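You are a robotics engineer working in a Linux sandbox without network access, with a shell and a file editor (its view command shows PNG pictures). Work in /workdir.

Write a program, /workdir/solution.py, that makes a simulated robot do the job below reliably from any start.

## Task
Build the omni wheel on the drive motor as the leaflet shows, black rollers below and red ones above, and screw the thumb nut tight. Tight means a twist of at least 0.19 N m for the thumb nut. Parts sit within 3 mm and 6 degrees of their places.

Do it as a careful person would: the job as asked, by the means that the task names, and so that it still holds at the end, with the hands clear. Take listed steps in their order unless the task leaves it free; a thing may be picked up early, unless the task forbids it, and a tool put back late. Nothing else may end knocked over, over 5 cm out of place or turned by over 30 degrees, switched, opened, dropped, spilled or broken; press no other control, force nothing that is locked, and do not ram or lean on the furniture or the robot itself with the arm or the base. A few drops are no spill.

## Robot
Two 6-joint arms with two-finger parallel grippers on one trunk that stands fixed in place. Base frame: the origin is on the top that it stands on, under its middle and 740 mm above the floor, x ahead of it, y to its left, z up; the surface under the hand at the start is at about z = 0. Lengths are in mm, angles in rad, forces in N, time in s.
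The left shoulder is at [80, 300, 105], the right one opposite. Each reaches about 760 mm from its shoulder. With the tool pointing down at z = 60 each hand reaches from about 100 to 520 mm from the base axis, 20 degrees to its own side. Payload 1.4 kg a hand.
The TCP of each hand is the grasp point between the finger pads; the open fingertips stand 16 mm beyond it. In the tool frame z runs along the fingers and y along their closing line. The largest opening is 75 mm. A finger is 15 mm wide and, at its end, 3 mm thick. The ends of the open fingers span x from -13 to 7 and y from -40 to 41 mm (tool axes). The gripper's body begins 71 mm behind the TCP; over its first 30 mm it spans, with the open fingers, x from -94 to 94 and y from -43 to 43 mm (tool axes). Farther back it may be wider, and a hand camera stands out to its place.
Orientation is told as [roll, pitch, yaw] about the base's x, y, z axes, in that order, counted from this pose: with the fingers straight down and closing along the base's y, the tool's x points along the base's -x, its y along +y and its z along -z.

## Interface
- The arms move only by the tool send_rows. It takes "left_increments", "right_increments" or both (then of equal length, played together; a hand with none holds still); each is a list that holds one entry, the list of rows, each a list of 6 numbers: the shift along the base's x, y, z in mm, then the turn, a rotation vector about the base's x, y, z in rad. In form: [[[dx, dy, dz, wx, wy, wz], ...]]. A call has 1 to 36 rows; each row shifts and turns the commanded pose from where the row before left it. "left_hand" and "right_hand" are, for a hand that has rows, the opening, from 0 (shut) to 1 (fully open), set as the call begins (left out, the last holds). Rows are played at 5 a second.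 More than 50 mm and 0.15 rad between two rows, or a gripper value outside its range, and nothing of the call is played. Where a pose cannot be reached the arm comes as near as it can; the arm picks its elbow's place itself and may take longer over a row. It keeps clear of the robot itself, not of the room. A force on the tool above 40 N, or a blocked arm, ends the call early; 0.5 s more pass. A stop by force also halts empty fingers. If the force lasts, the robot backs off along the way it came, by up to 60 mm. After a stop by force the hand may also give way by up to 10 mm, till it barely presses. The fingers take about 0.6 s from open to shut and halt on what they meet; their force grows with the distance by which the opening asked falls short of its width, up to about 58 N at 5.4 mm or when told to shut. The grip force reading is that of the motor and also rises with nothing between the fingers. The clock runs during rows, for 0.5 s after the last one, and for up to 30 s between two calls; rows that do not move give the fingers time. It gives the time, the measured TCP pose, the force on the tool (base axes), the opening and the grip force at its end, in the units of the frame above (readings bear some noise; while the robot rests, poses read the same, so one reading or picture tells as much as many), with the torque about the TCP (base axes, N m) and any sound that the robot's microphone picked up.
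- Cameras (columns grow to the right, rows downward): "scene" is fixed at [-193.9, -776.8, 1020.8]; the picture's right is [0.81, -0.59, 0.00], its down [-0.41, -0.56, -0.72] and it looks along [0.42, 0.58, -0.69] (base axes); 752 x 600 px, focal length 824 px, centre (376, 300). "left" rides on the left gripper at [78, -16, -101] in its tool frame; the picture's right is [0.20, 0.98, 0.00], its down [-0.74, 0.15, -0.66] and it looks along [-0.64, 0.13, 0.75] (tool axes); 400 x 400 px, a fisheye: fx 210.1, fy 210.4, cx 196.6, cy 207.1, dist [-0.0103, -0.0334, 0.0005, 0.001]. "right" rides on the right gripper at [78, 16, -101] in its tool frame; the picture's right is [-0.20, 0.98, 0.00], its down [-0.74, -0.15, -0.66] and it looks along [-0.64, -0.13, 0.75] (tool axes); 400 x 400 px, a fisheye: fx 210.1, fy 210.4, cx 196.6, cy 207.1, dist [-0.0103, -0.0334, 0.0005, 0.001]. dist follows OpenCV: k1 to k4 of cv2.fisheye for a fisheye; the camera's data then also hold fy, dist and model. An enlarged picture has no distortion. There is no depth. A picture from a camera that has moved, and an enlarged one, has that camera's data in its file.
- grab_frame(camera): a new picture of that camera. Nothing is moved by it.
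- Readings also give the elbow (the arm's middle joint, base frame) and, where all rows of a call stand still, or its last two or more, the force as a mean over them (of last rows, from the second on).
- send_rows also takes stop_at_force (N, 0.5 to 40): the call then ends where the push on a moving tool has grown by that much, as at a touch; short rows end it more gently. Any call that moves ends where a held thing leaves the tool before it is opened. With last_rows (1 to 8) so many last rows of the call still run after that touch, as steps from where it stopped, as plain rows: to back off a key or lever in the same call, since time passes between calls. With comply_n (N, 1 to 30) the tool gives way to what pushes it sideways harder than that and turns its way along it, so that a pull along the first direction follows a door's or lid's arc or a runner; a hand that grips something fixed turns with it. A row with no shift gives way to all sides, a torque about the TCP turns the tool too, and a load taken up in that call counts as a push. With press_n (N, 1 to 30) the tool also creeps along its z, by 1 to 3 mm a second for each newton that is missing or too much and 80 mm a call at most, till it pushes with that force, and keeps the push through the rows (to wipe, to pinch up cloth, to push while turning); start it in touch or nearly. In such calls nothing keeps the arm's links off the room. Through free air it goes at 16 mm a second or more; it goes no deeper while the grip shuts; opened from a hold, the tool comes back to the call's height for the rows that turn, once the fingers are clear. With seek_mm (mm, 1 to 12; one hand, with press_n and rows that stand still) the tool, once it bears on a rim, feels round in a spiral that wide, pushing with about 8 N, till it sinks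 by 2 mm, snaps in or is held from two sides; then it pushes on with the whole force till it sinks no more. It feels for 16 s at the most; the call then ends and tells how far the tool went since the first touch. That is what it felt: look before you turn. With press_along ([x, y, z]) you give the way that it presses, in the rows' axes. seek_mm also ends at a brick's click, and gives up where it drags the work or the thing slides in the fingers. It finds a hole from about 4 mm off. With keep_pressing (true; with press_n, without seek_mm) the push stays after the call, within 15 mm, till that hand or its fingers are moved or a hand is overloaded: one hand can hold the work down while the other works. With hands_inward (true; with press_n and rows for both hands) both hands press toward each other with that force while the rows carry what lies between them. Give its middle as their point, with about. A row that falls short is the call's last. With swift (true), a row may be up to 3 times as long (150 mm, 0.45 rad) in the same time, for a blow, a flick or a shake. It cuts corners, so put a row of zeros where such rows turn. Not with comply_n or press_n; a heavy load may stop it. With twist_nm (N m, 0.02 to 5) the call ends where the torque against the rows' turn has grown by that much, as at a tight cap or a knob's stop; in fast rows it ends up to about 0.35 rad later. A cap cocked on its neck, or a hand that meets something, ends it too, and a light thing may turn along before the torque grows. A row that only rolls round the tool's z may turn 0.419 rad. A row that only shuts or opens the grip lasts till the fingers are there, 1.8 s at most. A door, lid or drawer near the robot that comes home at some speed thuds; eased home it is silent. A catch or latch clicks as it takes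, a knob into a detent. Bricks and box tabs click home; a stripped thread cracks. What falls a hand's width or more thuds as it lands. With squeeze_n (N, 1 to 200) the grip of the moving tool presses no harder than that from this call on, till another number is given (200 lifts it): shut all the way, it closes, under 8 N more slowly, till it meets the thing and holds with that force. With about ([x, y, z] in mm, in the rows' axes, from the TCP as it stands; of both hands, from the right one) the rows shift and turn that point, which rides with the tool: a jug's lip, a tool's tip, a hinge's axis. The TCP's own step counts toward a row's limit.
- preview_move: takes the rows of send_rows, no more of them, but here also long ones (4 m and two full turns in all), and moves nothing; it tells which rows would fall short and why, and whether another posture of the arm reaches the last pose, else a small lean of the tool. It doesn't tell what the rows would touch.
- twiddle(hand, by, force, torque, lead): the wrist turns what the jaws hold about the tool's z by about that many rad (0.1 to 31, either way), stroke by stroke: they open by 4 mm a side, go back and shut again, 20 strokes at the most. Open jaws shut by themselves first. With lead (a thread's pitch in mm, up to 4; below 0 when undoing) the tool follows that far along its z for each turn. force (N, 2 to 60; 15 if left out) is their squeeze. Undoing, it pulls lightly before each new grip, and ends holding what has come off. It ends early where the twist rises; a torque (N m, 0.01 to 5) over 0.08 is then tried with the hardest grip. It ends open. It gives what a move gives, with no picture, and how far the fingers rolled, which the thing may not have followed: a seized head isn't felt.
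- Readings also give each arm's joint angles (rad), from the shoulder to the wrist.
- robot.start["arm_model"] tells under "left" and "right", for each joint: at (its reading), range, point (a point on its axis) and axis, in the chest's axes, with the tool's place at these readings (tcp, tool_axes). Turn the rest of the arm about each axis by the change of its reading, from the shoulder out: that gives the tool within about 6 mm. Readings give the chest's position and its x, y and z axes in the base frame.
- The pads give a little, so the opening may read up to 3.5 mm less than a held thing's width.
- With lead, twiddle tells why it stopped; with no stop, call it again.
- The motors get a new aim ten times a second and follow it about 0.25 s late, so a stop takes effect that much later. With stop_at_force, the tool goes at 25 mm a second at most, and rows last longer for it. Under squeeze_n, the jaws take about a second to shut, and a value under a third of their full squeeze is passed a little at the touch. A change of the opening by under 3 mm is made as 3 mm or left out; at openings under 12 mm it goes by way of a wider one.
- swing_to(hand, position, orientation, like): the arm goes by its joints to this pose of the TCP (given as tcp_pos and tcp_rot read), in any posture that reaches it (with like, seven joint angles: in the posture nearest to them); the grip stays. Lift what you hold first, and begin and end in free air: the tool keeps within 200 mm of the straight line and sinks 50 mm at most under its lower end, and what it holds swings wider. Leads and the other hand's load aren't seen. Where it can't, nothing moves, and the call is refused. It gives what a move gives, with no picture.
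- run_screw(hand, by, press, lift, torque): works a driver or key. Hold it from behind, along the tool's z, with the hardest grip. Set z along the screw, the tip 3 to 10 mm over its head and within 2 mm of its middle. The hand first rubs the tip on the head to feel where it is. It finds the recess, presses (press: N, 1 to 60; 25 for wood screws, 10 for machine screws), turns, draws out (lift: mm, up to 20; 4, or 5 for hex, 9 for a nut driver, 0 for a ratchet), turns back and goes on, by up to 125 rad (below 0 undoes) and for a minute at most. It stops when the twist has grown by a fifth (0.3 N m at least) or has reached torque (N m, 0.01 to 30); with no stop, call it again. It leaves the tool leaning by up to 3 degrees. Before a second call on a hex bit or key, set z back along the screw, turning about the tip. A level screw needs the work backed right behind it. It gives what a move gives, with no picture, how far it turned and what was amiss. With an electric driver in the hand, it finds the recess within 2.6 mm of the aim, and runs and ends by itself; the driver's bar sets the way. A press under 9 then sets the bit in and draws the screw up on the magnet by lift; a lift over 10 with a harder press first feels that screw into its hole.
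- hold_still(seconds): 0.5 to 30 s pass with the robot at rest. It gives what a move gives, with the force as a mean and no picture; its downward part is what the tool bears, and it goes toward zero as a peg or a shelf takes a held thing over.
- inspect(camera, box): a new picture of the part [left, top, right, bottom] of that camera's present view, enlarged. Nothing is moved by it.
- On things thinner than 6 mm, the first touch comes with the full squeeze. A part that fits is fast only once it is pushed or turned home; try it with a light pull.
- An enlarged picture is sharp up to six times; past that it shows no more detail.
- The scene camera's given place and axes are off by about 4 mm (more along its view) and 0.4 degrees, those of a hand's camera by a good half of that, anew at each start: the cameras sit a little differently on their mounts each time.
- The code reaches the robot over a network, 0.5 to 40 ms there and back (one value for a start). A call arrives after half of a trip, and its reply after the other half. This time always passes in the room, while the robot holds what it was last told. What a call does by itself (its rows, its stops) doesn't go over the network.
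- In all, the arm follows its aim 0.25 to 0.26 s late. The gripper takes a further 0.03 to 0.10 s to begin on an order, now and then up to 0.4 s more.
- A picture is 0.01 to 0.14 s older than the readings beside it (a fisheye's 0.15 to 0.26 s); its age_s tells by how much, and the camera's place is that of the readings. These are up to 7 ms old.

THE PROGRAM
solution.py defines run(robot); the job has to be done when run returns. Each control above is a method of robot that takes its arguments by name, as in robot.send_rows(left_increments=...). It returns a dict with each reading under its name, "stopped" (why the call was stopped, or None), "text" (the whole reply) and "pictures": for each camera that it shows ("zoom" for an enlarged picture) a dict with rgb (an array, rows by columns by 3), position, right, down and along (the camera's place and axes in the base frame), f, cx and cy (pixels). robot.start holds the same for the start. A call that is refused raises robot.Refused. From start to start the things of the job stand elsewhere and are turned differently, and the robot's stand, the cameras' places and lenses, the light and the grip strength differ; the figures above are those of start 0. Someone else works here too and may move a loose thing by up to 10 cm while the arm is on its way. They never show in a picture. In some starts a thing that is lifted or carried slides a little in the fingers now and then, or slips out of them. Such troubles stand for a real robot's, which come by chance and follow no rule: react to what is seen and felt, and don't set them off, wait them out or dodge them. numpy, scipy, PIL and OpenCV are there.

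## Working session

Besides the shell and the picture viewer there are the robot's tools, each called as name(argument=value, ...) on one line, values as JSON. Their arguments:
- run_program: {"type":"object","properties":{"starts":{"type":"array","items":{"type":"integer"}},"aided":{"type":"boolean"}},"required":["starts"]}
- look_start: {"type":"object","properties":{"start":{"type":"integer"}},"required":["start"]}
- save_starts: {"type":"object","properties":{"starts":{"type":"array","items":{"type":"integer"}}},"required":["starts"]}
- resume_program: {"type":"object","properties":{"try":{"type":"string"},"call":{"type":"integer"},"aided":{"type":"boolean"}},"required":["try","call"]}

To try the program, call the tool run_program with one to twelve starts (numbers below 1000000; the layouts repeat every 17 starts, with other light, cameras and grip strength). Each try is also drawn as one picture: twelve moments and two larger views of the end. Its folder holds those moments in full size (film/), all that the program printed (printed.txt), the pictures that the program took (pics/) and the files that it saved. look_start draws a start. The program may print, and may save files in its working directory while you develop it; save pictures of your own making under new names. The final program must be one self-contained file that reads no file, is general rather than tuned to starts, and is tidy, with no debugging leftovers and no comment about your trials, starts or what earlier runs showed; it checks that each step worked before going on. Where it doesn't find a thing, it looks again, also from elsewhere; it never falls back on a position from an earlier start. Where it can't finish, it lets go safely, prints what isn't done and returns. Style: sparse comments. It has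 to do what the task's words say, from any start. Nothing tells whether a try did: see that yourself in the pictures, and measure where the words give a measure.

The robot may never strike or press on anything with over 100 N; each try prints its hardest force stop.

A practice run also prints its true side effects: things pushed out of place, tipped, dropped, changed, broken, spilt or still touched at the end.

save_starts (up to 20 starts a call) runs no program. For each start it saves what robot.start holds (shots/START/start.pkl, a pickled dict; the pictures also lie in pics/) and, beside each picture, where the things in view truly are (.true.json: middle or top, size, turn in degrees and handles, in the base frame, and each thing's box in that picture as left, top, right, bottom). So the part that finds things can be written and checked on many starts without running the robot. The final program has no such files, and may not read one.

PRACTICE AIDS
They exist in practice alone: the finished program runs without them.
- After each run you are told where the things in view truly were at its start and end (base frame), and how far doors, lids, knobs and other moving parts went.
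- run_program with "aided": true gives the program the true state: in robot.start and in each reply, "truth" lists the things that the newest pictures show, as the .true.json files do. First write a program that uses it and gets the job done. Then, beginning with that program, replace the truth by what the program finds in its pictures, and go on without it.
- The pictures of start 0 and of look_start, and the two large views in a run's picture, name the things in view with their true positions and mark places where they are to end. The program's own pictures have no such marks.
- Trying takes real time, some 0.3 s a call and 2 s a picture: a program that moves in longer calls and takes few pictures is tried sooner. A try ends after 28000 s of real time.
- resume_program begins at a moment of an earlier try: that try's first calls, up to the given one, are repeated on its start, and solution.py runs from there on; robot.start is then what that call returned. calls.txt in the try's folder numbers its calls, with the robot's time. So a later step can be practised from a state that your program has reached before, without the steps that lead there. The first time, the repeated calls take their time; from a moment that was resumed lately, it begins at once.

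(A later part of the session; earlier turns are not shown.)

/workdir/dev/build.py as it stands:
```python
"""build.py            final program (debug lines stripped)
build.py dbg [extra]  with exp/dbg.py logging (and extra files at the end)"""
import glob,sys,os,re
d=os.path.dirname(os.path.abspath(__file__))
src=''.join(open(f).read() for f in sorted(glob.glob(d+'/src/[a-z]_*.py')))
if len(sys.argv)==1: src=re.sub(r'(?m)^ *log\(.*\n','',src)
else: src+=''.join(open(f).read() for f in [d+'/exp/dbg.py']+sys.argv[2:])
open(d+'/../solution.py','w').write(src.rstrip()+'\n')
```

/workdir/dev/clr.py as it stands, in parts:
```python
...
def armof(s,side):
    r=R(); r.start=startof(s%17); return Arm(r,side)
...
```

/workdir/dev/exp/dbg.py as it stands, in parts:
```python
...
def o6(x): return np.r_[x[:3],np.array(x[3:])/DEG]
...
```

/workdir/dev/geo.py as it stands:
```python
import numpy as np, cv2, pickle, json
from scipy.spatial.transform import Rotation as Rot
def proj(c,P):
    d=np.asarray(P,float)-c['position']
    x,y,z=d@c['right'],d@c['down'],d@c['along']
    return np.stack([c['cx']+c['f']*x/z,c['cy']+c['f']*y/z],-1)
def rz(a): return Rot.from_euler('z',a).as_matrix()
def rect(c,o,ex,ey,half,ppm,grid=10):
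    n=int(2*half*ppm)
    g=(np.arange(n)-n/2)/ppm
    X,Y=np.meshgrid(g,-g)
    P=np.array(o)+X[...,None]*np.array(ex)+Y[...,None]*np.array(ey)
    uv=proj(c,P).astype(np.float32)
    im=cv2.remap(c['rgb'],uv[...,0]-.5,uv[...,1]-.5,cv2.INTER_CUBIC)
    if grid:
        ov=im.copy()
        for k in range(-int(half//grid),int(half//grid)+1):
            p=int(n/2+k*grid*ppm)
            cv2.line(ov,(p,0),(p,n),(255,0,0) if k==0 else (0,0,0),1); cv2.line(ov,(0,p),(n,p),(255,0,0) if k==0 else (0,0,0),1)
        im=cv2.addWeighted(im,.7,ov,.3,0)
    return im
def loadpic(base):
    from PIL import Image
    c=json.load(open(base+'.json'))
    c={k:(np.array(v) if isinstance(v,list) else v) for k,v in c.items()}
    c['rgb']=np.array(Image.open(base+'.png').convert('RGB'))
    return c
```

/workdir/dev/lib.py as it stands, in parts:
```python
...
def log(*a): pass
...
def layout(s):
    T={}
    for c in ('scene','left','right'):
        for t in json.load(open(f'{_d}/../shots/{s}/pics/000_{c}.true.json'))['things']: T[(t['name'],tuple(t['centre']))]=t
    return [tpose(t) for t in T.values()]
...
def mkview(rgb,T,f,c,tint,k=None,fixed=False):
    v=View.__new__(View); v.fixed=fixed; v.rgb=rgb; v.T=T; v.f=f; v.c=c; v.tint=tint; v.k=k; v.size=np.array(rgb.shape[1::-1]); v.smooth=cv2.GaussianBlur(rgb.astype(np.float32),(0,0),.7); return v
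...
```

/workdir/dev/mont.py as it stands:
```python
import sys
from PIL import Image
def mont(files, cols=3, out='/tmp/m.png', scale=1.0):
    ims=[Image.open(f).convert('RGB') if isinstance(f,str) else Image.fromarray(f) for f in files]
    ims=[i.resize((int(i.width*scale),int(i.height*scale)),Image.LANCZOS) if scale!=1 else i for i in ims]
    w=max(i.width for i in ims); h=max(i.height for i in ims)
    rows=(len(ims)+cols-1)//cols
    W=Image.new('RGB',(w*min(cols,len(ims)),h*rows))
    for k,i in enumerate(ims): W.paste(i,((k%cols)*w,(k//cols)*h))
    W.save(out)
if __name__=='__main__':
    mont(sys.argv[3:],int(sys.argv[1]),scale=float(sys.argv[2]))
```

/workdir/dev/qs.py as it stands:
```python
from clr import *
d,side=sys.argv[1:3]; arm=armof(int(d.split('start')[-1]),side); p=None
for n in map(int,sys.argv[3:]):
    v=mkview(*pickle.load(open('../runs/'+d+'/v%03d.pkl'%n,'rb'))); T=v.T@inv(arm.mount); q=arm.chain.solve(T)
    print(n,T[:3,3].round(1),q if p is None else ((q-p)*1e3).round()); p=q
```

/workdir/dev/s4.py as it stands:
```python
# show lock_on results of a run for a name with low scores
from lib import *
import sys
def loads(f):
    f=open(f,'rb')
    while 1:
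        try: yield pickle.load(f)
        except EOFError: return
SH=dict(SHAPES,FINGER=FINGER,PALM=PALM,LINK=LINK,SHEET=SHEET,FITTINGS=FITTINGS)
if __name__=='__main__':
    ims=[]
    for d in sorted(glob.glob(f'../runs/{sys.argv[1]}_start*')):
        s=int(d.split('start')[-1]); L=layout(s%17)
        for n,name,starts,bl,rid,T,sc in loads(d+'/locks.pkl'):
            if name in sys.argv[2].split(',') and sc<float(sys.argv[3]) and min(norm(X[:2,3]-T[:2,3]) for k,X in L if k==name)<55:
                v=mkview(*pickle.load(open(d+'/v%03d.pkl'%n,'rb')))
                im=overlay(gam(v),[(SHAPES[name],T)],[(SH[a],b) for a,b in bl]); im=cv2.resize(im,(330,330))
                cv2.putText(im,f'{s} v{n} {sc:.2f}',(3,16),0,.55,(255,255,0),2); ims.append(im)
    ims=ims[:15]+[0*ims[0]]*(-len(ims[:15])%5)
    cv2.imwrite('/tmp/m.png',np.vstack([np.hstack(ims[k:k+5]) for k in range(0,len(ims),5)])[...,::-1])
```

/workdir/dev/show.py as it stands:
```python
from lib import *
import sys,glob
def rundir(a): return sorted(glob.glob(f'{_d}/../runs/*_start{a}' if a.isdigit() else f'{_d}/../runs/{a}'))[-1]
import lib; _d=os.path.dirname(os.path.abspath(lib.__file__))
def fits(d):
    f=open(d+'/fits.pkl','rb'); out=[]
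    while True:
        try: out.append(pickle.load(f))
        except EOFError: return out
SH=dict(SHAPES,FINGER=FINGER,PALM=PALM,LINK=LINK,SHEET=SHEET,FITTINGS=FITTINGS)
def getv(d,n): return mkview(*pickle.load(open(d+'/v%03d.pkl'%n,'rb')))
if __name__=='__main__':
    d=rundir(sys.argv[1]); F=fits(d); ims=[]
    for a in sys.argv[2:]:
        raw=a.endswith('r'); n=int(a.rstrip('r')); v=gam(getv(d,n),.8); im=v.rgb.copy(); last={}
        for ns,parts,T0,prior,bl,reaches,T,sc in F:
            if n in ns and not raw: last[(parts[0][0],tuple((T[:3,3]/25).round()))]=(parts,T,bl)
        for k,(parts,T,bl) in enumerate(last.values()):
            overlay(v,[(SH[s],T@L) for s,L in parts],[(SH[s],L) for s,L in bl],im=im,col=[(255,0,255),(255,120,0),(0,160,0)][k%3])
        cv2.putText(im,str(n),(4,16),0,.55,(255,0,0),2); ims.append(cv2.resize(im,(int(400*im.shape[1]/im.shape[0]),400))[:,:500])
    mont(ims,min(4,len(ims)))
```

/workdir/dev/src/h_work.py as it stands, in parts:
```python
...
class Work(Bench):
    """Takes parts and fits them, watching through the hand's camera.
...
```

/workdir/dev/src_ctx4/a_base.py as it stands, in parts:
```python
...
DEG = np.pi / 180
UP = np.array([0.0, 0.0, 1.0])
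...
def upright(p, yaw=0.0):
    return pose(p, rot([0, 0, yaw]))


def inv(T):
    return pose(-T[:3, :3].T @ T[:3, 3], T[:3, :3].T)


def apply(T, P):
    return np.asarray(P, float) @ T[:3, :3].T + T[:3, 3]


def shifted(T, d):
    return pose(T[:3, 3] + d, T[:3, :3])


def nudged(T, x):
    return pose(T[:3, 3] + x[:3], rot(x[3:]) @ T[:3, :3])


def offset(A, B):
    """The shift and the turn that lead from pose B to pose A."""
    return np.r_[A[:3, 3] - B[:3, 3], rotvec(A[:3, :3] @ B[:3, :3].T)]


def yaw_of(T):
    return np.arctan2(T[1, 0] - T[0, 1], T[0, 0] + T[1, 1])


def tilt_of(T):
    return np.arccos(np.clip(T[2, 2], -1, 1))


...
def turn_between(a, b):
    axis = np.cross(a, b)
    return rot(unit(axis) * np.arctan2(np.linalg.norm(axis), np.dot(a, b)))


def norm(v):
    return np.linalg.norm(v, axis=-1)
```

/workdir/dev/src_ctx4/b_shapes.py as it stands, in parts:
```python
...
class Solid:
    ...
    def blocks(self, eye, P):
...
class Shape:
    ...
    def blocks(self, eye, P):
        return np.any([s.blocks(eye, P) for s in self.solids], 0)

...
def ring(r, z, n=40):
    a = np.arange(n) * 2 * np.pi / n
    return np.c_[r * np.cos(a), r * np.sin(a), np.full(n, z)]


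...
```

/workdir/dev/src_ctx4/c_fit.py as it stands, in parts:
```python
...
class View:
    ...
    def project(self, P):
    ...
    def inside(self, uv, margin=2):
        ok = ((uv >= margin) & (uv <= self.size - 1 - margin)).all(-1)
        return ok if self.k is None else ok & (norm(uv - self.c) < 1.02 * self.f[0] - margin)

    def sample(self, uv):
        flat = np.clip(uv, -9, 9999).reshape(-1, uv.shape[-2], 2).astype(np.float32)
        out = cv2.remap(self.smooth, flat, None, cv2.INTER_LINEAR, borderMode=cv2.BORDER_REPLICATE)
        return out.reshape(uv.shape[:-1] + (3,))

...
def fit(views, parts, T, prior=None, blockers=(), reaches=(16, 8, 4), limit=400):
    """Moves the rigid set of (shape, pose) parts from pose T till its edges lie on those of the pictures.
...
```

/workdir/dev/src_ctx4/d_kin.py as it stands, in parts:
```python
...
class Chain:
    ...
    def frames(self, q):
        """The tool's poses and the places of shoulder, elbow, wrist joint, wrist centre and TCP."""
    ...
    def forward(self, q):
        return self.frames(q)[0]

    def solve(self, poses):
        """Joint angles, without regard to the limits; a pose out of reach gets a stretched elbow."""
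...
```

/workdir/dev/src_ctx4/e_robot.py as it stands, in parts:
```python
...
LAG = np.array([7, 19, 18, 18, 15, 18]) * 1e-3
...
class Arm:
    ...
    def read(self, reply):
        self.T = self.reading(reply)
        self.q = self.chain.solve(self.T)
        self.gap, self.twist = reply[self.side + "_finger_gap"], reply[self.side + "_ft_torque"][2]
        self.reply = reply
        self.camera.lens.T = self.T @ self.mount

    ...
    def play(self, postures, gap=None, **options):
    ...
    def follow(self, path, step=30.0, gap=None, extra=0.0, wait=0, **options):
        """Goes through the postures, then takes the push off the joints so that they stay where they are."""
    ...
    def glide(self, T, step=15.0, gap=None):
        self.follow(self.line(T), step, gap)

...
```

run_program(starts=[49], aided=true)

```text
start 49: the program crashed; ended at 79 s after 18 calls; force stops 1, the hardest at 40 N; side effects: none; picture: runs/019_start49/film.png
truly, at the start (base frame, mm): drive motor middle [456.0, -13.0, 72.0], turned 49.0 degrees; white star plate middle [143.0, 29.0, 6.0], turned -11.0 degrees; blue star plate middle [420.0, 429.0, 23.0], turned 174.0 degrees; yellow star plate middle [452.0, 205.0, 18.0], turned -81.0 degrees; black roller middle [392.0, -170.0, 22.0], turned -97.0 degrees; black roller middle [431.0, -266.0, 22.0], turned -97.0 degrees; black roller middle [492.0, -182.0, 22.0], turned -97.0 degrees; black roller middle [531.0, -278.0, 22.0], turned -97.0 degrees; red roller middle [382.0, -260.0, 22.0], turned -97.0 degrees; red roller middle [442.0, -176.0, 22.0], turned -97.0 degrees; red roller middle [481.0, -272.0, 22.0], turned -97.0 degrees; red roller middle [541.0, -188.0, 22.0], turned -97.0 degrees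; thumb nut middle [278.0, 35.0, 8.0], turned -143.0 degrees; round block middle [310.0, 240.0, 7.0], turned -90.0 degrees; round block middle [452.0, 205.0, 7.0], turned -81.0 degrees; roller rack middle [462.0, -224.0, 13.0], turned -97.0 degrees
truly, at the end (base frame, mm): drive motor middle [456.0, -13.0, 72.0], turned 49.0 degrees; white star plate middle [143.0, 29.0, 6.0], turned -11.0 degrees; blue star plate middle [420.0, 429.0, 23.0], turned 174.0 degrees; yellow star plate middle [452.0, 205.0, 18.0], turned -81.0 degrees; black roller middle [392.0, -170.0, 22.0], turned -97.0 degrees; black roller middle [431.0, -266.0, 22.0], turned -97.0 degrees; black roller middle [491.0, -182.0, 22.0], turned -97.0 degrees; black roller middle [530.0, -278.0, 22.0], turned -97.0 degrees; red roller middle [381.0, -259.0, 22.0], turned -97.0 degrees; red roller middle [442.0, -176.0, 22.0], turned -97.0 degrees; red roller middle [481.0, -272.0, 22.0], turned -97.0 degrees; red roller middle [541.0, -188.0, 22.0], turned -97.0 degrees; thumb nut middle [278.0, 35.0, 8.0], turned -143.0 degrees; roller rack middle [462.0, -224.0, 13.0], turned -97.0 degrees; round block middle [310.0, 240.0, 7.0], turned -90.0 degrees; round block middle [452.0, 205.0, 7.0], turned -81.0 degrees
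0.13]
left_ft_torque: [-0.01, 0.01, 0.01]
left_finger_gap: 75.0
left_grasp_force: 0.0
left_joint angles: [0.01, 0.438, 0.0, 1.37, 1.342, 1.557, 0.019]
left_elbow: [192.1, 298.9, 344.1]
right_tcp_pos: [400.4, -295.1, 243.8]
right_tcp_rot: [0.0, -0.347, -0.007]
right_wrist_force: [4.3, 0.8, 4.3]
right_mean force: [4.69, 0.11, 4.17]
right_ft_torque: [-0.03, 0.07, -0.02]
right_finger_gap: 75.0
right_grasp_force: 0.2
right_joint angles: [0.016, 0.227, 0.0, 1.079, 1.491, 1.58, 0.021]
right_elbow: [139.0, -299.1, 361.9]
right joints allow a turn about 
dict_keys(['stopped', 'text', 'time', 'left_tcp_pos', 'left_tcp_rot', 'left_wrist_force', 'left_mean force', 'left_ft_torque', 'left_finger_gap', 'left_grasp_force', 'left_joint angles', 'left_elbow', 'right_tcp_pos', 'right_tcp_rot', 'right_wrist_force', 'right_mean force', 'right_ft_torque', 'right_finger_gap', 'right_grasp_force', 'right_joint angles', 'right_elbow', "right joints allow a turn about the tool's z of", 'chest position', 'chest axes', 'truth', 'pictures'])
tiny rows err [  2. -18.  26.  -8.   4.   4.] stopped None | 
stretch err [ -1. -50. 111. -61.  -0.  -7.] stopped None | 
back err [ -0. -14.  23.  -4.   4.   7.] stopped None | 
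overstretch err [   1. -166.  362. -191.   -2.   -8.] stopped None | 
back err [  1. -20.  30. -10.   5.   9.] stopped None | 
limit err [  2. -19.   6. -76.  -7. -56.] stopped None | 
back err [ -2. -14.  17.  -4.   4.   5.] stopped None | 
too high err [ -1. -15. -32.  16.   5.   5.] stopped None | 
Traceback (most recent call last):
  File "solution.py", line 1655, in run
    a.read(robot.send_rows(right_increments=[[[0,0,-40,0,0,0]]*6])); centre(q0); show('back',q0)
                                                                     ~~~~~~^^^^
  File "solution.py", line 1647, in centre
    a.play([q+LAG*k*(-1)**i for i,k in enumerate(np.repeat(np.linspace(1.6,0,9),1)) for _ in (0,1)]+[q]*3)
    ~~~~~~^^^^^^^^^^^^^^^^^^^^^^^^^^^^^^^^^^^^^^^^^^^^^^^^^^^^^^^^^^^^^^^^^^^^^^^^^^^^^^^^^^^^^^^^^^^^^^^^
  File "solution.py", line 793, in play
    raise Setback(self.reply["stopped"])
<run_path>.Setback: stopped in row 3 (right hand): the force on the tool passed its limit at 40 N (the readings are from after the stop); the commanded pose is now the measured one
```

```bash
cd /workdir/runs; head -c 1300 019_start49/printed.txt; echo; cat 019_start49/calls.txt | head -30
```

```text
start err [ 1.  9. -8.  3. -0. -1.] stopped None | 
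time: 7.5
left_tcp_pos: [397.8, 293.1, 104.6]
left_tcp_rot: [-0.014, 0.01, 0.009]
left_wrist_force: [-0.3, -1.6, 0.2]
left_mean force: [-0.19, -0.1, 0.13]
left_ft_torque: [-0.01, 0.01, 0.01]
left_finger_gap: 75.0
left_grasp_force: 0.0
left_joint angles: [0.01, 0.438, 0.0, 1.37, 1.342, 1.557, 0.019]
left_elbow: [192.1, 298.9, 344.1]
right_tcp_pos: [400.4, -295.1, 243.8]
right_tcp_rot: [0.0, -0.347, -0.007]
right_wrist_force: [4.3, 0.8, 4.3]
right_mean force: [4.69, 0.11, 4.17]
right_ft_torque: [-0.03, 0.07, -0.02]
right_finger_gap: 75.0
right_grasp_force: 0.2
right_joint angles: [0.016, 0.227, 0.0, 1.079, 1.491, 1.58, 0.021]
right_elbow: [139.0, -299.1, 361.9]
right joints allow a turn about 
dict_keys(['stopped', 'text', 'time', 'left_tcp_pos', 'left_tcp_rot', 'left_wrist_force', 'left_mean force', 'left_ft_torque', 'left_finger_gap', 'left_grasp_force', 'left_joint angles', 'left_elbow', 'right_tcp_pos', 'right_tcp_rot', 'right_wrist_force', 'right_mean force', 'right_ft_torque', 'right_finger_gap', 'right_grasp_force', 'right_joint angles', 'right_elbow', "right joints allow a turn about the tool's z of", 'chest position', 'chest axes', 'truth', 'pictures'])
tiny rows err [  2. -18.  26.  -8.   4.   4.] stopped None | 
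stretch
1 2.4 s send_rows
2 7.5 s send_rows
3 15.2 s send_rows
4 23.0 s send_rows
5 30.7 s send_rows
6 35.9 s send_rows
7 39.2 s send_rows
8 42.5 s send_rows
9 47.7 s send_rows
10 51.4 s send_rows
11 55.0 s send_rows
12 60.1 s send_rows
13 65.3 s send_rows
14 70.3 s send_rows
15 75.4 s send_rows
16 76.2 s send_rows
17 77.9 s send_rows
18 78.9 s send_rows
```

```bash
cd /workdir/dev; cat > exp/e13.py <<'E'
def run(robot):
    w=Work(robot); a=w.arms[1]; w.arm=a
    def show(tag,q):
        print(tag,'err',((a.q-q)*1e3).round(),o6(offset(a.T,a.chain.forward(q))))
    def centre(q):
        a.play([q+LAG*k*(-1)**i for i,k in enumerate(np.linspace(1.8,0,8)) for _ in (0,1,2,3)]+[q]*3)
    def sync():
        t=a.reply['time']; a.read(robot.swing_to(hand='right',position=list(a.reply['right_tcp_pos']),orientation=list(a.reply['right_tcp_rot']),like=list(a.reply['right_joint angles']))); print('swing took',a.reply['time']-t,o6(offset(a.T,T0)))
    a.glide(shifted(a.T,[-80,0,80]),30); q0=a.q.copy(); centre(q0); show('start',q0)
    for row in ([0.14,0,0,0,0,0.00044],[0,0.1,0,0,0,-0.001],[0,0,0.04,0,0,0]):
        for _ in range(3): a.read(robot.send_rows(right_increments=[[row]*36]))
        a.aim=nudged(a.aim,np.array(row)*108); centre(q0); show(str(row),q0)
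    T0=a.T; sync(); a.aim=T0; centre(q0); show('synced',q0)
    a.read(robot.send_rows(right_increments=[[[0,0,40,0,0,0]]*4])); show('too high',q0); print([l[:200] for l in a.reply['text'].split('\n') if not l.startswith(('left_','right_','time','chest'))])
    T0=a.T; sync(); a.aim=T0; centre(a.q.copy()); a.follow([q0]); centre(q0); show('back',q0)
E
python3 build.py dbg exp/e13.py
```

```text
(no output)
```

run_program(starts=[49], aided=true)

```text
start 49: the program ran to its end; ended at 135 s after 28 calls; force stops 0; side effects: none; picture: runs/020_start49/film.png
truly, at the start (base frame, mm): drive motor middle [456.0, -13.0, 72.0], turned 49.0 degrees; white star plate middle [143.0, 29.0, 6.0], turned -11.0 degrees; blue star plate middle [420.0, 429.0, 23.0], turned 174.0 degrees; yellow star plate middle [452.0, 205.0, 18.0], turned -81.0 degrees; black roller middle [392.0, -170.0, 22.0], turned -97.0 degrees; black roller middle [431.0, -266.0, 22.0], turned -97.0 degrees; black roller middle [492.0, -182.0, 22.0], turned -97.0 degrees; black roller middle [531.0, -278.0, 22.0], turned -97.0 degrees; red roller middle [382.0, -260.0, 22.0], turned -97.0 degrees; red roller middle [442.0, -176.0, 22.0], turned -97.0 degrees; red roller middle [481.0, -272.0, 22.0], turned -97.0 degrees; red roller middle [541.0, -188.0, 22.0], turned -97.0 degrees; thumb nut middle [278.0, 35.0, 8.0], turned -143.0 degrees; round block middle [310.0, 240.0, 7.0], turned -90.0 degrees; round block middle [452.0, 205.0, 7.0], turned -81.0 degrees; roller rack middle [462.0, -224.0, 13.0], turned -97.0 degrees
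truly, at the end (base frame, mm): drive motor middle [456.0, -13.0, 72.0], turned 49.0 degrees; white star plate middle [143.0, 29.0, 6.0], turned -11.0 degrees; blue star plate middle [420.0, 429.0, 23.0], turned 174.0 degrees; yellow star plate middle [452.0, 205.0, 18.0], turned -81.0 degrees; black roller middle [392.0, -170.0, 22.0], turned -97.0 degrees; black roller middle [431.0, -266.0, 22.0], turned -97.0 degrees; black roller middle [492.0, -182.0, 22.0], turned -97.0 degrees; black roller middle [531.0, -278.0, 22.0], turned -97.0 degrees; red roller middle [382.0, -260.0, 22.0], turned -97.0 degrees; red roller middle [442.0, -176.0, 22.0], turned -97.0 degrees; red roller middle [481.0, -272.0, 22.0], turned -97.0 degrees; red roller middle [541.0, -188.0, 22.0], turned -97.0 degrees; thumb nut middle [278.0, 35.0, 8.0], turned -143.0 degrees; round block middle [310.0, 240.0, 7.0], turned -90.0 degrees; round block middle [452.0, 205.0, 7.0], turned -81.0 degrees; round block middle [365.0, 427.0, 7.0], turned -98.0 degrees
start err [ 3. -5. -0. -1.  3.  3.] [-0.2  0.5  1.3 -0.1 -0.4 -0. ]
[0.14, 0, 0, 0, 0, 0.00044] err [  0. -15.  12.   2.  -1.  -8.] [-3.9 -0.1  0.7 -0.  -0.1  0.5]
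[0, 0.1, 0, 0, 0, -0.001] err [  2. -24.  25.  -9.  -1.  -6.] [-4.2  0.2 -0.3 -0.  -0.5  0.5]
[0, 0, 0.04, 0, 0, 0] err [ -0. -23.  36. -21.  -1.  -8.] [-3.1 -0.3 -3.2 -0.  -0.5  0.5]
swing took 0.7999999999999972 [-0.1 -0.1  0.   0.   0.   0. ]
synced err [-0.  0.  0. -2. -1. -5.] [ 0.6 -0.1 -0.1 -0.  -0.1  0.3]
too high err [  0.   4. -55.  31.  -0.  -5.] [ 1.6 -0.  12.3 -0.  -1.2  0.3]
['right hand out of reach, approached as far as the arm can: row 1 (row 1: joint 4 at its end (1 is at the shoulder); short by 28.0 mm and 0.0 rad)', "right joints allow a turn about the tool's z of: [2.094, -2.094]"]
swing took 0.6999999999999886 [-0.8 -0.1  0.   0.   0.2  0. ]
back err [-2.  2. -2. -3. -3. -3.] [ 1.4 -0.1 -0.1  0.1 -0.2  0.1]
```

```bash
cd /workdir/runs; for s in 50 49; do echo "== $s"; awk '/^PLAN nut/{n=1} n' 018_start$s/log.txt | grep -E "^(line|nut|SETBACK|SWEEP|LIES|twist|SURVEY)" | awk '/^twist/{printf "%s ",$2; t=1; next} /^nut at/{sub(/nut at /,""); gsub(/ +/," "); printf "%s%s; ", (t?"\n":""), $0; t=0; next} {print (t?"\n":"") substr($0,1,75); t=0}' | cut -c1-900 | head -42; done
```

```text
== 50
line 8 above 12.74 miss [-5.9 -2.1] turn [1.  3.8 0. ]
line 8 above 7.62 miss [-2.6  3.1] turn [ 0.5  0.9 -0. ]
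line 8 above 2.36 miss [-2.9  2.4] turn [ 0.9  0.9 -0. ]
line 8 above 2.37 miss [-1.5  3.3] turn [ 0.9  0.6 -0. ]
line 8 above 2.51 miss [-3.2  0.7] turn [0.1 0.7 0. ]
nut left 7.51
nut left 7.47
nut left 7.50
nut left 7.49
SETBACK the nut does not go on the shaft
SURVEY 8s motor [360.   58.7] 155.17 ('leaflet', array([667., 103.,   0.]),
line 8 above 13.93 miss [-10.5  -4.5] turn [0.8 3.1 0. ]
line 8 above -0.27 miss [0.3 1.2] turn [0.2 1.2 0. ]
line 8 above -0.69 miss [-0.3  0.5] turn [-0.3  1.5  0. ]
nut left 0.79
LIES nut [ 0.3  1.8  0.8  0.  -0.1 -0. ] 0.61
SWEEP right 120.00 30.00
[ 0.1 -0.3 136.3] 0.71 yaw 150.89; [ -0.1 -0.2 135.9] 0.67 yaw 150.45; [ -0.1 -0.3 135.3] 0.70 yaw 150.59; [ -0.2 0. 134.9] 0.66 yaw 150.56; [ 0. -0.2 134.3] 0.66 yaw 150.50; [ -0.2 -0.2 133.9] 0.67 yaw 150.79; [ -0.2 0.2 133.5] 0.66 yaw 150.80; [ -0.4 0.3 133.1] 0.63 yaw 150.88; [ -0.4 0.3 132.6] 0.67 yaw 151.17; [ -0.2 0.2 132.1] 0.66 yaw 151.03; [ -0.2 0.1 131.6] 0.63 yaw 151.23; [ -0.4 0.2 131. ] 0.62 yaw 151.00; [ -0.2 -0.1 130.4] 0.61 yaw 151.05; [ -0.3 0.2 129.9] 0.61 yaw 150.71; [ -0.3 0.2 129.4] 0.61 yaw 150.65; [ -0. -0.1 128.7] 0.61 yaw 150.92; 0.17 0.40 0.75 
nut ends [  0.2   0.9 129.1] 0.53 yaw 150.02
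SETBACK the nut does not go home
SURVEY 8s motor [360.  58.] -25.42 ('leaflet', array([667., 103.,   0.]), -
SWEEP left 130.00 25.00
[ -0.1 -0.6 129. ] 0.55 yaw -26.07; 0.10 0.13 0.14 0.12 0.15 0.11 0.11 0.15 0.12 0.14 0.11 0.15 0.14 0.13 0.09 0.12 0.13 0.12 0.17 0.15 0.14 0.09 0.13 
[ -0.2 -0.7 128.8] 0.56 yaw -26.09; 0.13 0.11 0.08 0.15 0.12 0.15 0.13 0.14 0.13 0.16 0.12 0.13 0.09 0.12 0.13 0.14 0.15 0.11 0.15 0.14 0.13 0.15 0.11 
[ -0.2 -0.9 128.2] 0.59 yaw -26.13; 0.11 0.16 0.15 0.13 0.13 0.28 0.28 0.28 0.38 0.44 
nut ends [ -0.9  -0.1 127.9] 0.59 yaw -25.51
== 49
line 8 above 13.90 miss [ 7.6 24.6] turn [-1.1 -4.6  0.1]
line 8 above 9.62 miss [-2.  3.] turn [ 0.2  0.5 -0. ]
line 8 above 10.20 miss [0.1 1.1] turn [-0.5 -0.3 -0. ]
line 8 above 10.25 miss [0.2 0.9] turn [-0.5 -0.4 -0. ]
line 8 above 10.50 miss [0.3 1. ] turn [-0.5 -0.6 -0. ]
nut left 0.03
LIES nut [-0.8 -1.5  1.1 -1.   0.6  0. ] 0.59
SWEEP right 110.00 40.00
SETBACK the nut is out of sight
SURVEY 8s motor [458.5 -15.4] 55.89 ('leaflet', array([702.,  72.,   0.]), 
SWEEP left 85.00 35.00
[ 0.6 -0.4 135.8] 0.65 yaw 55.31; 0.09 0.12 0.11 0.12 0.15 0.12 0.10 0.15 0.15 0.19 0.14 0.15 0.10 0.15 0.17 
[ 0. -0. 135.8] 0.48 yaw 55.70; 0.13 0.14 0.14 0.14 0.13 0.11 0.17 0.17 0.15 0.17 0.14 0.18 0.15 0.12 0.13 
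[ -0.1 -0. 135.6] 0.62 yaw 55.23; 0.11 0.17 0.10 0.12 0.18 0.14 0.14 0.11 0.16 0.16 0.15 0.13 0.12 0.15 0.13 
[ -0.2 0.1 135.3] 0.62 yaw 56.27; 0.15 0.10 0.13 0.14 0.14 0.16 0.13 0.15 0.15 0.12 0.14 0.14 0.13 0.16 0.15 
[ -0.3 0.2 135. ] 0.60 yaw 56.69; 0.10 0.14 0.14 0.08 0.13 0.13 0.11 0.16 0.13 0.15 0.16 0.13 0.21 0.08 0.15 
[ 0.3 -0.2 134.5] 0.60 yaw 56.69; 0.15 0.08 0.14 0.13 0.12 0.10 0.13 0.15 0.14 0.13 0.09 0.14 0.11 0.14 0.14 
[ 0.2 -0.3 134.1] 0.58 yaw 56.71; 0.15 0.13 0.11 0.16 0.14 0.15 0.14 0.17 0.15 0.14 0.13 0.13 0.14 0.15 0.13 
[ -0.1 -0.1 133.9] 0.59 yaw 56.83; 0.14 0.08 0.15 0.12 0.14 0.17 0.17 0.15 0.14 0.15 0.13 0.13 0.13 0.14 0.14 
[ 0. 0. 133.5] 0.58 yaw 56.94; 0.13 0.12 0.15 0.11 0.15 0.13 0.16 0.18 0.15 0.13 0.10 0.16 0.14 0.14 0.16 
[ -0.2 -0. 133.2] 0.56 yaw 57.02; 0.13 0.13 0.14 0.16 0.16 0.14 0.15 0.18 0.13 0.13 0.12 0.13 0.14 0.16 0.14 
[ -0.4 0.1 133. ] 0.57 yaw 57.25; 0.10 0.15 0.12 0.12 0.15 0.16 0.15 0.16 0.15 0.16 0.18 0.15 0.16 0.12 0.12 
[ 0.4 -0.6 132.3] 0.57 yaw 57.50; 0.11 0.11 0.15 0.12 0.15 0.12 0.13 0.12 0.17 0.16 0.16 0.15 0.12 0.14 0.11 
[ -0.1 -0.2 132.2] 0.52 yaw 57.82; 0.12 0.12 0.13 0.11 0.13 0.10 0.10 0.13 0.18 0.13 0.15 0.10 0.16 0.15 0.13 
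[ -0.6 0.2 132. ] 0.53 yaw 57.70; 0.13 0.12 0.14 0.12 0.12 0.11 0.09 0.16 0.15 0.14 0.13 0.17 0.14 0.12 0.14 
[ -0.4 0.5 131.7] 0.57 yaw 61.56; 0.12 0.12 0.10 0.13 0.14 0.12 0.13 0.16 0.16 0.16 0.14 0.16 0.16 0.15 0.14 
SETBACK the motor has been moved
SWEEP left 110.00 45.00
SETBACK the nut is out of sight
SURVEY 19s motor [481.8   1.5] -104.82 ('leaflet', array([702.,  72.,   0.]
SWEEP left 90.00 40.00
SETBACK the motor has been moved
SWEEP right 125.00 40.00
SETBACK the nut is out of sight
SURVEY 20s motor [481.5   3.1] -104.69 ('leaflet', array([702.,  72.,   0.]
SWEEP right 70.00 35.00
SETBACK the nut is out of sight
SURVEY 18s motor [479.2   3.7] -15.01 ('leaflet', array([702.,  72.,   0.])
SWEEP right 90.00 40.00
SETBACK the nut is out of sight
SURVEY 18s motor [479.6   3.4] -104.80 ('leaflet', array([702.,  72.,   0.]
SWEEP left 100.00 40.00
```

```bash
cd /workdir/runs; awk '/^PLAN nut/{n=1} n' 018_start49/log.txt | grep -B4 "SETBACK the nut is out\|SETBACK the motor has" | cut -c1-110 | head -24; grep -B3 "yaw 61.56" 018_start49/log.txt | cut -c1-100
```

```text
  fit [910] nut s 0.45 n 134 d [-1.4  3.3 -1.1 -3.1  0.4 -0.5]
pick 0 [-3.7  5.9  4.6 -2.7 -0.2 -0.1]
  fit [911] nut s 0.34 n 144 d [ 0.6 -1.3  1.1  2.8  0.7  0.1]
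  fit [911] nut s 0.35 n 152 d [ 0.1 -0.1  0.  -0.1  0.2  2.9]
SETBACK the nut is out of sight
--
  fit [956] motor s 0.33 n 236 d [-0.4 -1.   3.1 -0.9 -1.7  3.6]
  fit [956] motor s 0.64 n 245 d [-0.   0.  -0.   0.2  0.   0.1]
  fit [956] motor s 0.63 n 242 d [-0.2  0.1  0.2  0.1  0.2  0. ]
spot motor 0.64 245 [  3.7 -13.3  15.2  -6.7  -2.9  19.2]
SETBACK the motor has been moved
--
  fit [958] nut s 0.53 n 144 d [-1.  -0.4  0.2 -0.  -0.4  0.1]
pick 20 [ -0.1   4.6 -13.3  -4.   -1.9   0.2]
  fit [959] nut s 0.21 n 146 d [ 2.6  2.3 -1.2  0.8  0.4  0.1]
  fit [959] nut s 0.29 n 151 d [ 0.3  0.2 -0.1 -0.2  0.7  4.7]
SETBACK the nut is out of sight
--
SURVEY 19s motor [481.8   1.5] -104.82 ('leaflet', array([702.,  72.,   0.]), -89)
SWEEP left 90.00 40.00
  fit [970] motor s 0.63 n 205 d [-0.3 -0.4  0.8 -0.9 -0.1 -0.2]
spot motor 0.63 205 [-16.6 -48.7  15.7  -6.   -4.   -0.5]
SETBACK the motor has been moved
--
twist 0.14 [ -5.4 -12.2  13.5  -1.1   7.2  18.4]
  fit [952, 953] motor s 0.44 n 360 d [-0.9 -1.7 -0.1 -1.6  0.4  3.8]
  fit [952, 953] nut s 0.57 n 292 d [-0.6 -0.2 -0.3  0.4 -0.5 -0.1]
nut at [ -0.4   0.5 131.7] 0.57 yaw 61.56
```

```bash
cd /workdir/dev; python3 show.py 018_start49 908r 910r 911r 911 953r 956r 958r 959r; grep -B12 -m1 "fit .910. nut" ../runs/018_start49/log.txt | cut -c1-100
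```

```text
nut left 0.03
  fit [905, 906] motor s 0.58 n 372 d [ 1.5 -1.8  2.9 -0.1 -0.1 -1.2]
  fit [905, 906] nut s 0.59 n 288 d [-1.7 -0.7  1.  -0.4  1.1  0. ]
LIES nut [-0.8 -1.5  1.1 -1.   0.6  0. ] 0.59
SWEEP right 110.00 40.00
  fit [907] motor s 0.67 n 229 d [ 0.3  0.2 -0.1  0.2 -0.3 -0.6]
spot motor 0.67 229 [14.6 -5.3 -0.  -2.2 -5.7 -1.4]
  fit [908] nut s 0.47 n 138 d [-0.2 -1.7  1.3 -0.3 -0.1 -0.3]
pick 20 [ -2.    0.1 -32.5  -4.7  -2.   -1.4]
  fit [909] nut s 0.10 n 144 d [ 0.5 -0.  -0.2 -0.8 -0.   0. ]
  fit [909] nut s 0.47 n 119 d [ 0.  -0.   0.   0.  -0.  -0.1]
pick 0 [ -6.6   6.  -12.    1.6  -0.5   0.3]
  fit [910] nut s 0.45 n 134 d [-1.4  3.3 -1.1 -3.1  0.4 -0.5]
```

View /tmp/m.png

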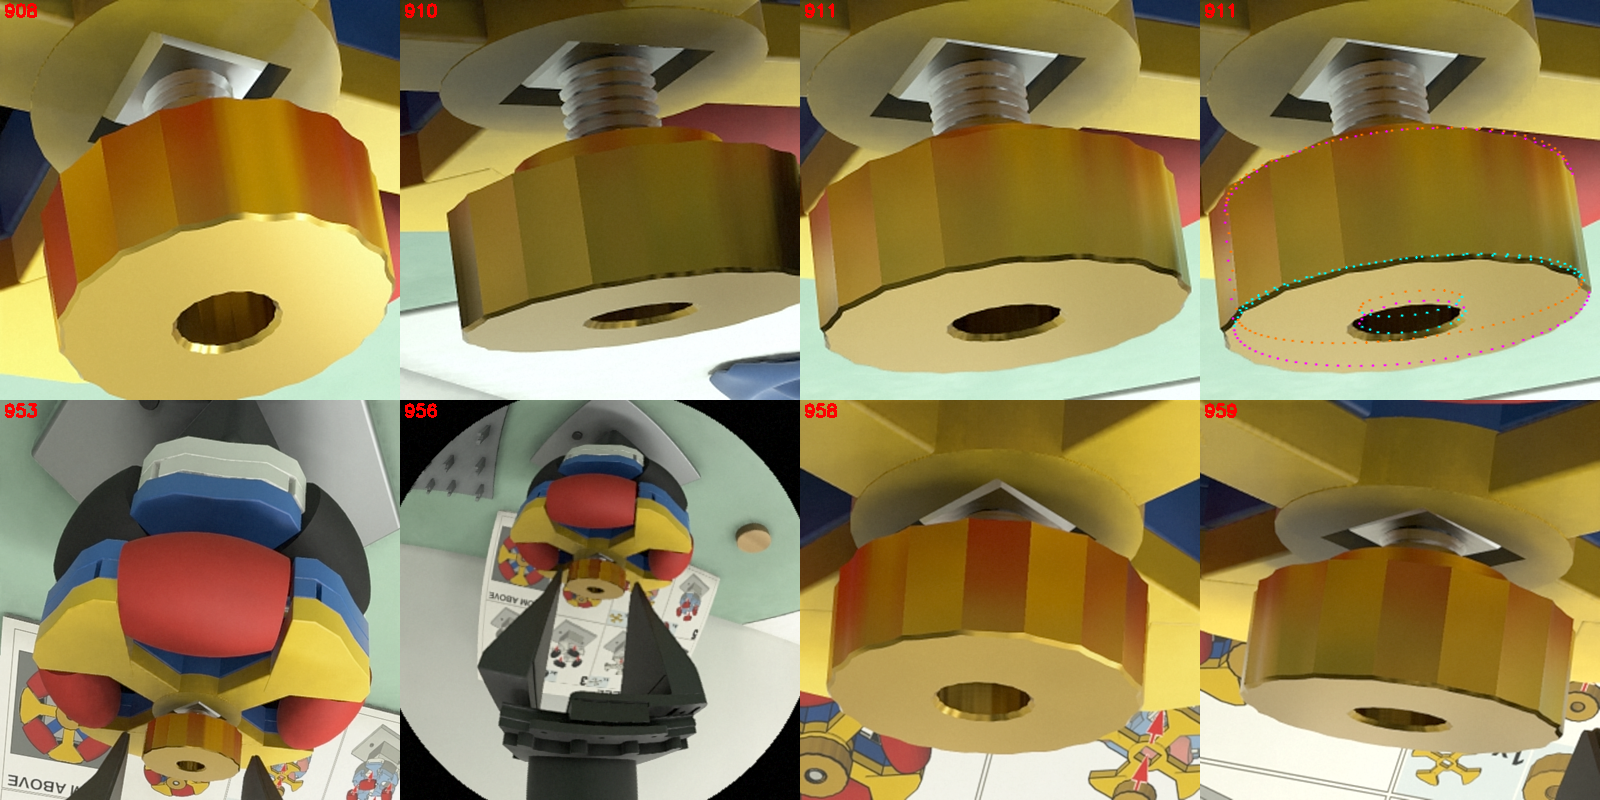

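```bash
cd /workdir/dev; grep -B22 "yaw 61.56" ../runs/018_start49/log.txt | grep twist | sed -n '1p;4p;8p;12p;15p' ; python3 qs.py 018_start49 left 947 949 951 953 955; python3 - <<'E'
from lib import *
from s4 import loads,SH
out=[]
for d in sorted(glob.glob('../runs/018_start*')):
    F=[f for f in loads(d+'/fits.pkl') if f[1][0][0]=='nut' and f[7]>.5]
    U=[]
    for ns,parts,T0,prior,bl,reaches,T,sc in F[::3]:
        v=mkview(*pickle.load(open(d+'/v%03d.pkl'%ns[0],'rb')))
        a=np.arange(40)*np.pi/20
        top=apply(T,np.r_[ring(10,16),ring(15,16)]); side=apply(T,np.r_[ring(17.5,7),ring(17.5,13)]); side=side[((v.eye-side)*(side-apply(T,[0,0,10]))).sum(1)>600]
        for k,P in enumerate((top,side)):
            for s,L in bl:
                if len(P): P=P[~SH[s].blocks(apply(inv(L),v.eye),apply(inv(L),P))]
            if len(P)<3: continue
            uv=v.project(P); uv=uv[v.inside(uv)]
            if len(uv)<3: continue
            l=np.log(v.sample(uv)+8)-v.tint; U+=[(k,*x) for x in np.c_[l[:,0]-l[:,1],l[:,2]-l[:,1]]]
    U=np.array(U)
    if len(U): print(d[-2:],*['%s u %s w %s'%(n,np.percentile(U[U[:,0]==k,1],[2,10,50,90,98]).round(2),np.percentile(U[U[:,0]==k,2],[2,10,50,90,98]).round(2)) for k,n in enumerate(('top','side'))])
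E
```

```text
twist 0.15 [ -1.7 -11.4  17.   -3.8  16.4  13.7]
twist 0.12 [-0.1 -3.8 -4.1  5.6 12.2  9. ]
twist 0.11 [ -0.6 -14.8   8.9  -3.1  10.6   6.1]
twist 0.14 [ -4.2 -14.9  11.2  -1.    4.4   8.3]
twist 0.14 [ -3.9 -21.4  26.2 -13.6   7.6  22.7]
947 [451.6 -29.6 169.3] [0.78 0.64 0.87 1.12 2.01 0.82]
949 [451.1 -29.4 168. ] [  1. -12.  28. -19.   4.   4.]
951 [451.8 -30.6 167.5] [  1.  25. -44.  31.   3.   7.]
953 [452.1 -30.1 167.8] [ -0. -13.  23. -19.   2.  -4.]
955 [450.4 -28.7 165.9] [-0. -2.  7. 16. 10. 79.]
34 top u [0.21 0.22 0.23 0.26 0.28] w [-1.09 -1.07 -0.85 -0.75 -0.7 ] side u [0.02 0.06 0.45 0.86 1.04] w [-2.39 -2.15 -1.36 -0.92 -0.64]
35 top u [0.22 0.22 0.24 0.26 0.28] w [-1.12 -1.07 -1.01 -0.92 -0.87] side u [-0.04  0.04  0.48  1.1   1.28] w [-2.25 -2.03 -1.21 -0.63 -0.41]
36 top u [0.24 0.24 0.26 0.27 0.28] w [-1.16 -1.1  -1.04 -0.99 -0.97] side u [0.02 0.08 0.49 1.06 1.19] w [-2.23 -2.07 -1.08 -0.64 -0.42]
38 top u [0.23 0.25 0.27 0.28 0.28] w [-1.18 -1.12 -1.05 -0.96 -0.87] side u [-0.02  0.03  0.07  0.13  0.17] w [-1.29 -1.21 -1.   -0.64 -0.42]
41 top u [0.23 0.24 0.26 0.27 0.28] w [-1.1  -1.08 -1.04 -0.98 -0.94] side u [0.   0.05 0.46 0.95 1.07] w [-2.46 -2.27 -1.17 -0.71 -0.48]
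44 top u [0.26 0.26 0.27 0.28 0.28] w [-1.09 -1.08 -1.04 -1.02 -1.  ] side u [0.01 0.02 0.07 0.09 0.26] w [-1.22 -1.19 -0.98 -0.61 -0.46]
49 top u [0.18 0.19 0.22 0.26 0.28] w [-1.09 -1.07 -0.68 -0.55 -0.51] side u [0.   0.04 0.28 0.66 1.2 ] w [-2.45 -1.95 -1.16 -0.78 -0.6 ]
50 top u [0.2  0.21 0.24 0.26 0.28] w [-1.05 -1.   -0.68 -0.6  -0.56] side u [0.05 0.09 0.4  0.83 1.17] w [-2.45 -2.12 -1.21 -0.88 -0.64]
```

```bash
cd /workdir/dev; python3 - <<'E'
from lib import *
from s4 import loads,SH
d='../runs/018_start49'
for ns,parts,T0,prior,bl,reaches,T,sc in loads(d+'/fits.pkl'):
    if parts[0][0]=='motor' and ns[0] in (948,950,952,954):
        vs=[mkview(*pickle.load(open(d+'/v%03d.pkl'%n,'rb'))) for n in ns]
        P=[(SH[k],L) for k,L in parts]; B=[(SH[k],L) for k,L in bl]
        f=max((fit(vs,P,T@upright([0,0,0],a*DEG),None,B) for a in (0,8,16,24)),key=lambda f:f.score)
        print(ns,round(sc,2),round(f.score,2),f.T[:3,3],round(yaw_of(f.T)/DEG,1),round(tilt_of(f.T)/DEG,1))
E
python3 show.py 018_start49 949r 951r 953r 955r; grep -n "force\|stop" ../runs/018_start49/calls.txt | head -3
```

```text
[948, 949] 0.58 0.59 [454.75 -32.64 124.12] 57.9 6.1
[950, 951] 0.56 0.55 [454.69 -32.17 124.16] 58.4 6.0
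[952, 953] 0.44 0.54 [453.94 -33.57 124.07] 65.2 6.7
[954, 955] 0.25 0.59 [452.92 -34.15 124.49] 74.8 7.0
```

View /tmp/m.png

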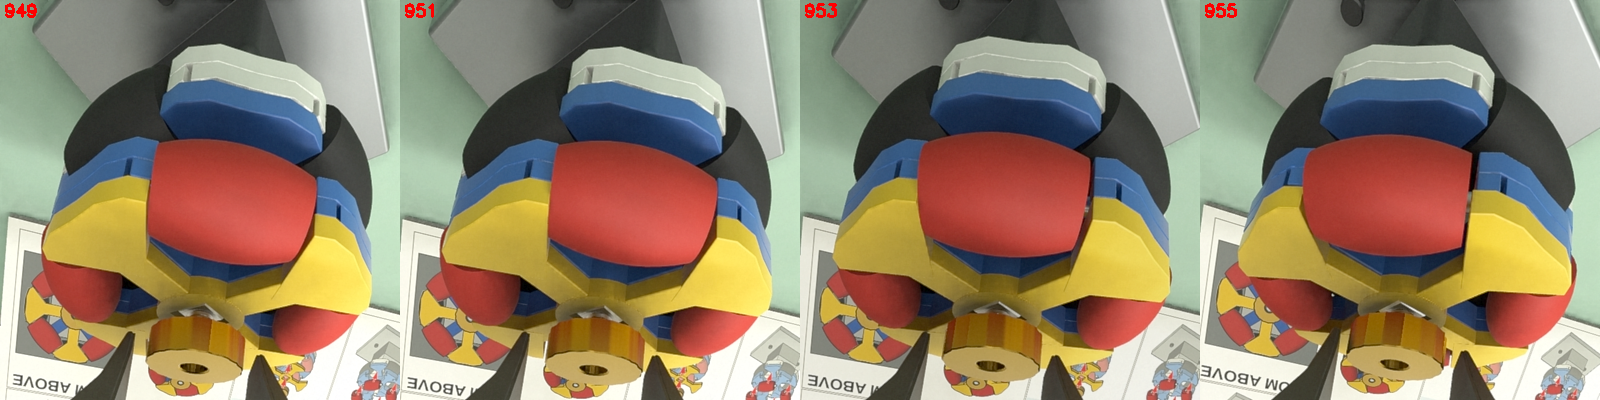

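```bash
cd /workdir/dev; cat > k1.py <<'E'
from clr import *
rows=[]
for d in sorted(glob.glob('../runs/018_start*')):
    s=int(d.split('start')[-1]); M=[T for n,T in layout(s%17) if n=='motor'][0]; arms=[armof(s,x) for x in('left','right')]
    for n,name,starts,bl,rid,T,sc in loads(d+'/locks.pkl'):
        if name=='motor' and sc>.6:
            v=mkview(*pickle.load(open(d+'/v%03d.pkl'%n,'rb')))
            if v.k is None: continue
            F=[b for a,b in bl if a=='PALM'][0]; arm=min(arms,key=lambda a:norm(offset(F@a.mount,v.T)[:3])); J=arm.chain.frames(arm.chain.solve(F))[1]
            rows.append((s,arm.side,T,M,J))
R=lambda T:turn_between(T[:3,2],UP)
for name,piv in (('none',None),('tcp',lambda J:J[4]),('half',lambda J:(J[4]+J[3])/2),('wrist',lambda J:J[3]),('j4',lambda J:J[2]),('.75',lambda J:J[4]*.25+J[3]*.75)):
    E=[]
    for s,side,T,M,J in rows:
        p=apply(T,[0,0,110])
        if piv: p=piv(J)+R(T)@(p-piv(J))
        E.append(p-apply(M,[0,0,110]))
    E=np.array(E); print(name,len(E),'xy',np.percentile(norm(E[:,:2]),[50,90,100]),'z',np.percentile(E[:,2],[0,10,50,90,100]))
print('tilt',np.percentile([tilt_of(r[2])/DEG for r in rows],[10,50,90,100]), rows[0][4])
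E
python3 k1.py
```

```text
none 146 xy [ 9.17 15.38 23.82] z [-12.18  -4.23   1.62   9.69  17.05]
tcp 146 xy [ 7.31 12.32 17.78] z [-10.54  -4.57   1.51   8.39  15.43]
half 146 xy [ 6.13 10.76 15.99] z [-8.61 -4.16  1.33  6.35 12.73]
wrist 146 xy [ 7.99 15.4  17.78] z [-7.32 -3.66  1.01  5.4  10.8 ]
j4 146 xy [11.58 20.28 24.41] z [-5.49 -3.31  0.6   3.82  7.88]
.75 146 xy [ 6.53 12.99 16.76] z [-7.64 -3.88  1.18  5.88 11.76]
tilt [0.6  3.1  5.37 7.88] [[ 72.   283.85 105.1 ]
 [130.59 203.85 349.8 ]
 [273.86   8.15 419.01]
 [292.38 -17.2  352.08]
 [303.11 -51.99 183.9 ]]
```

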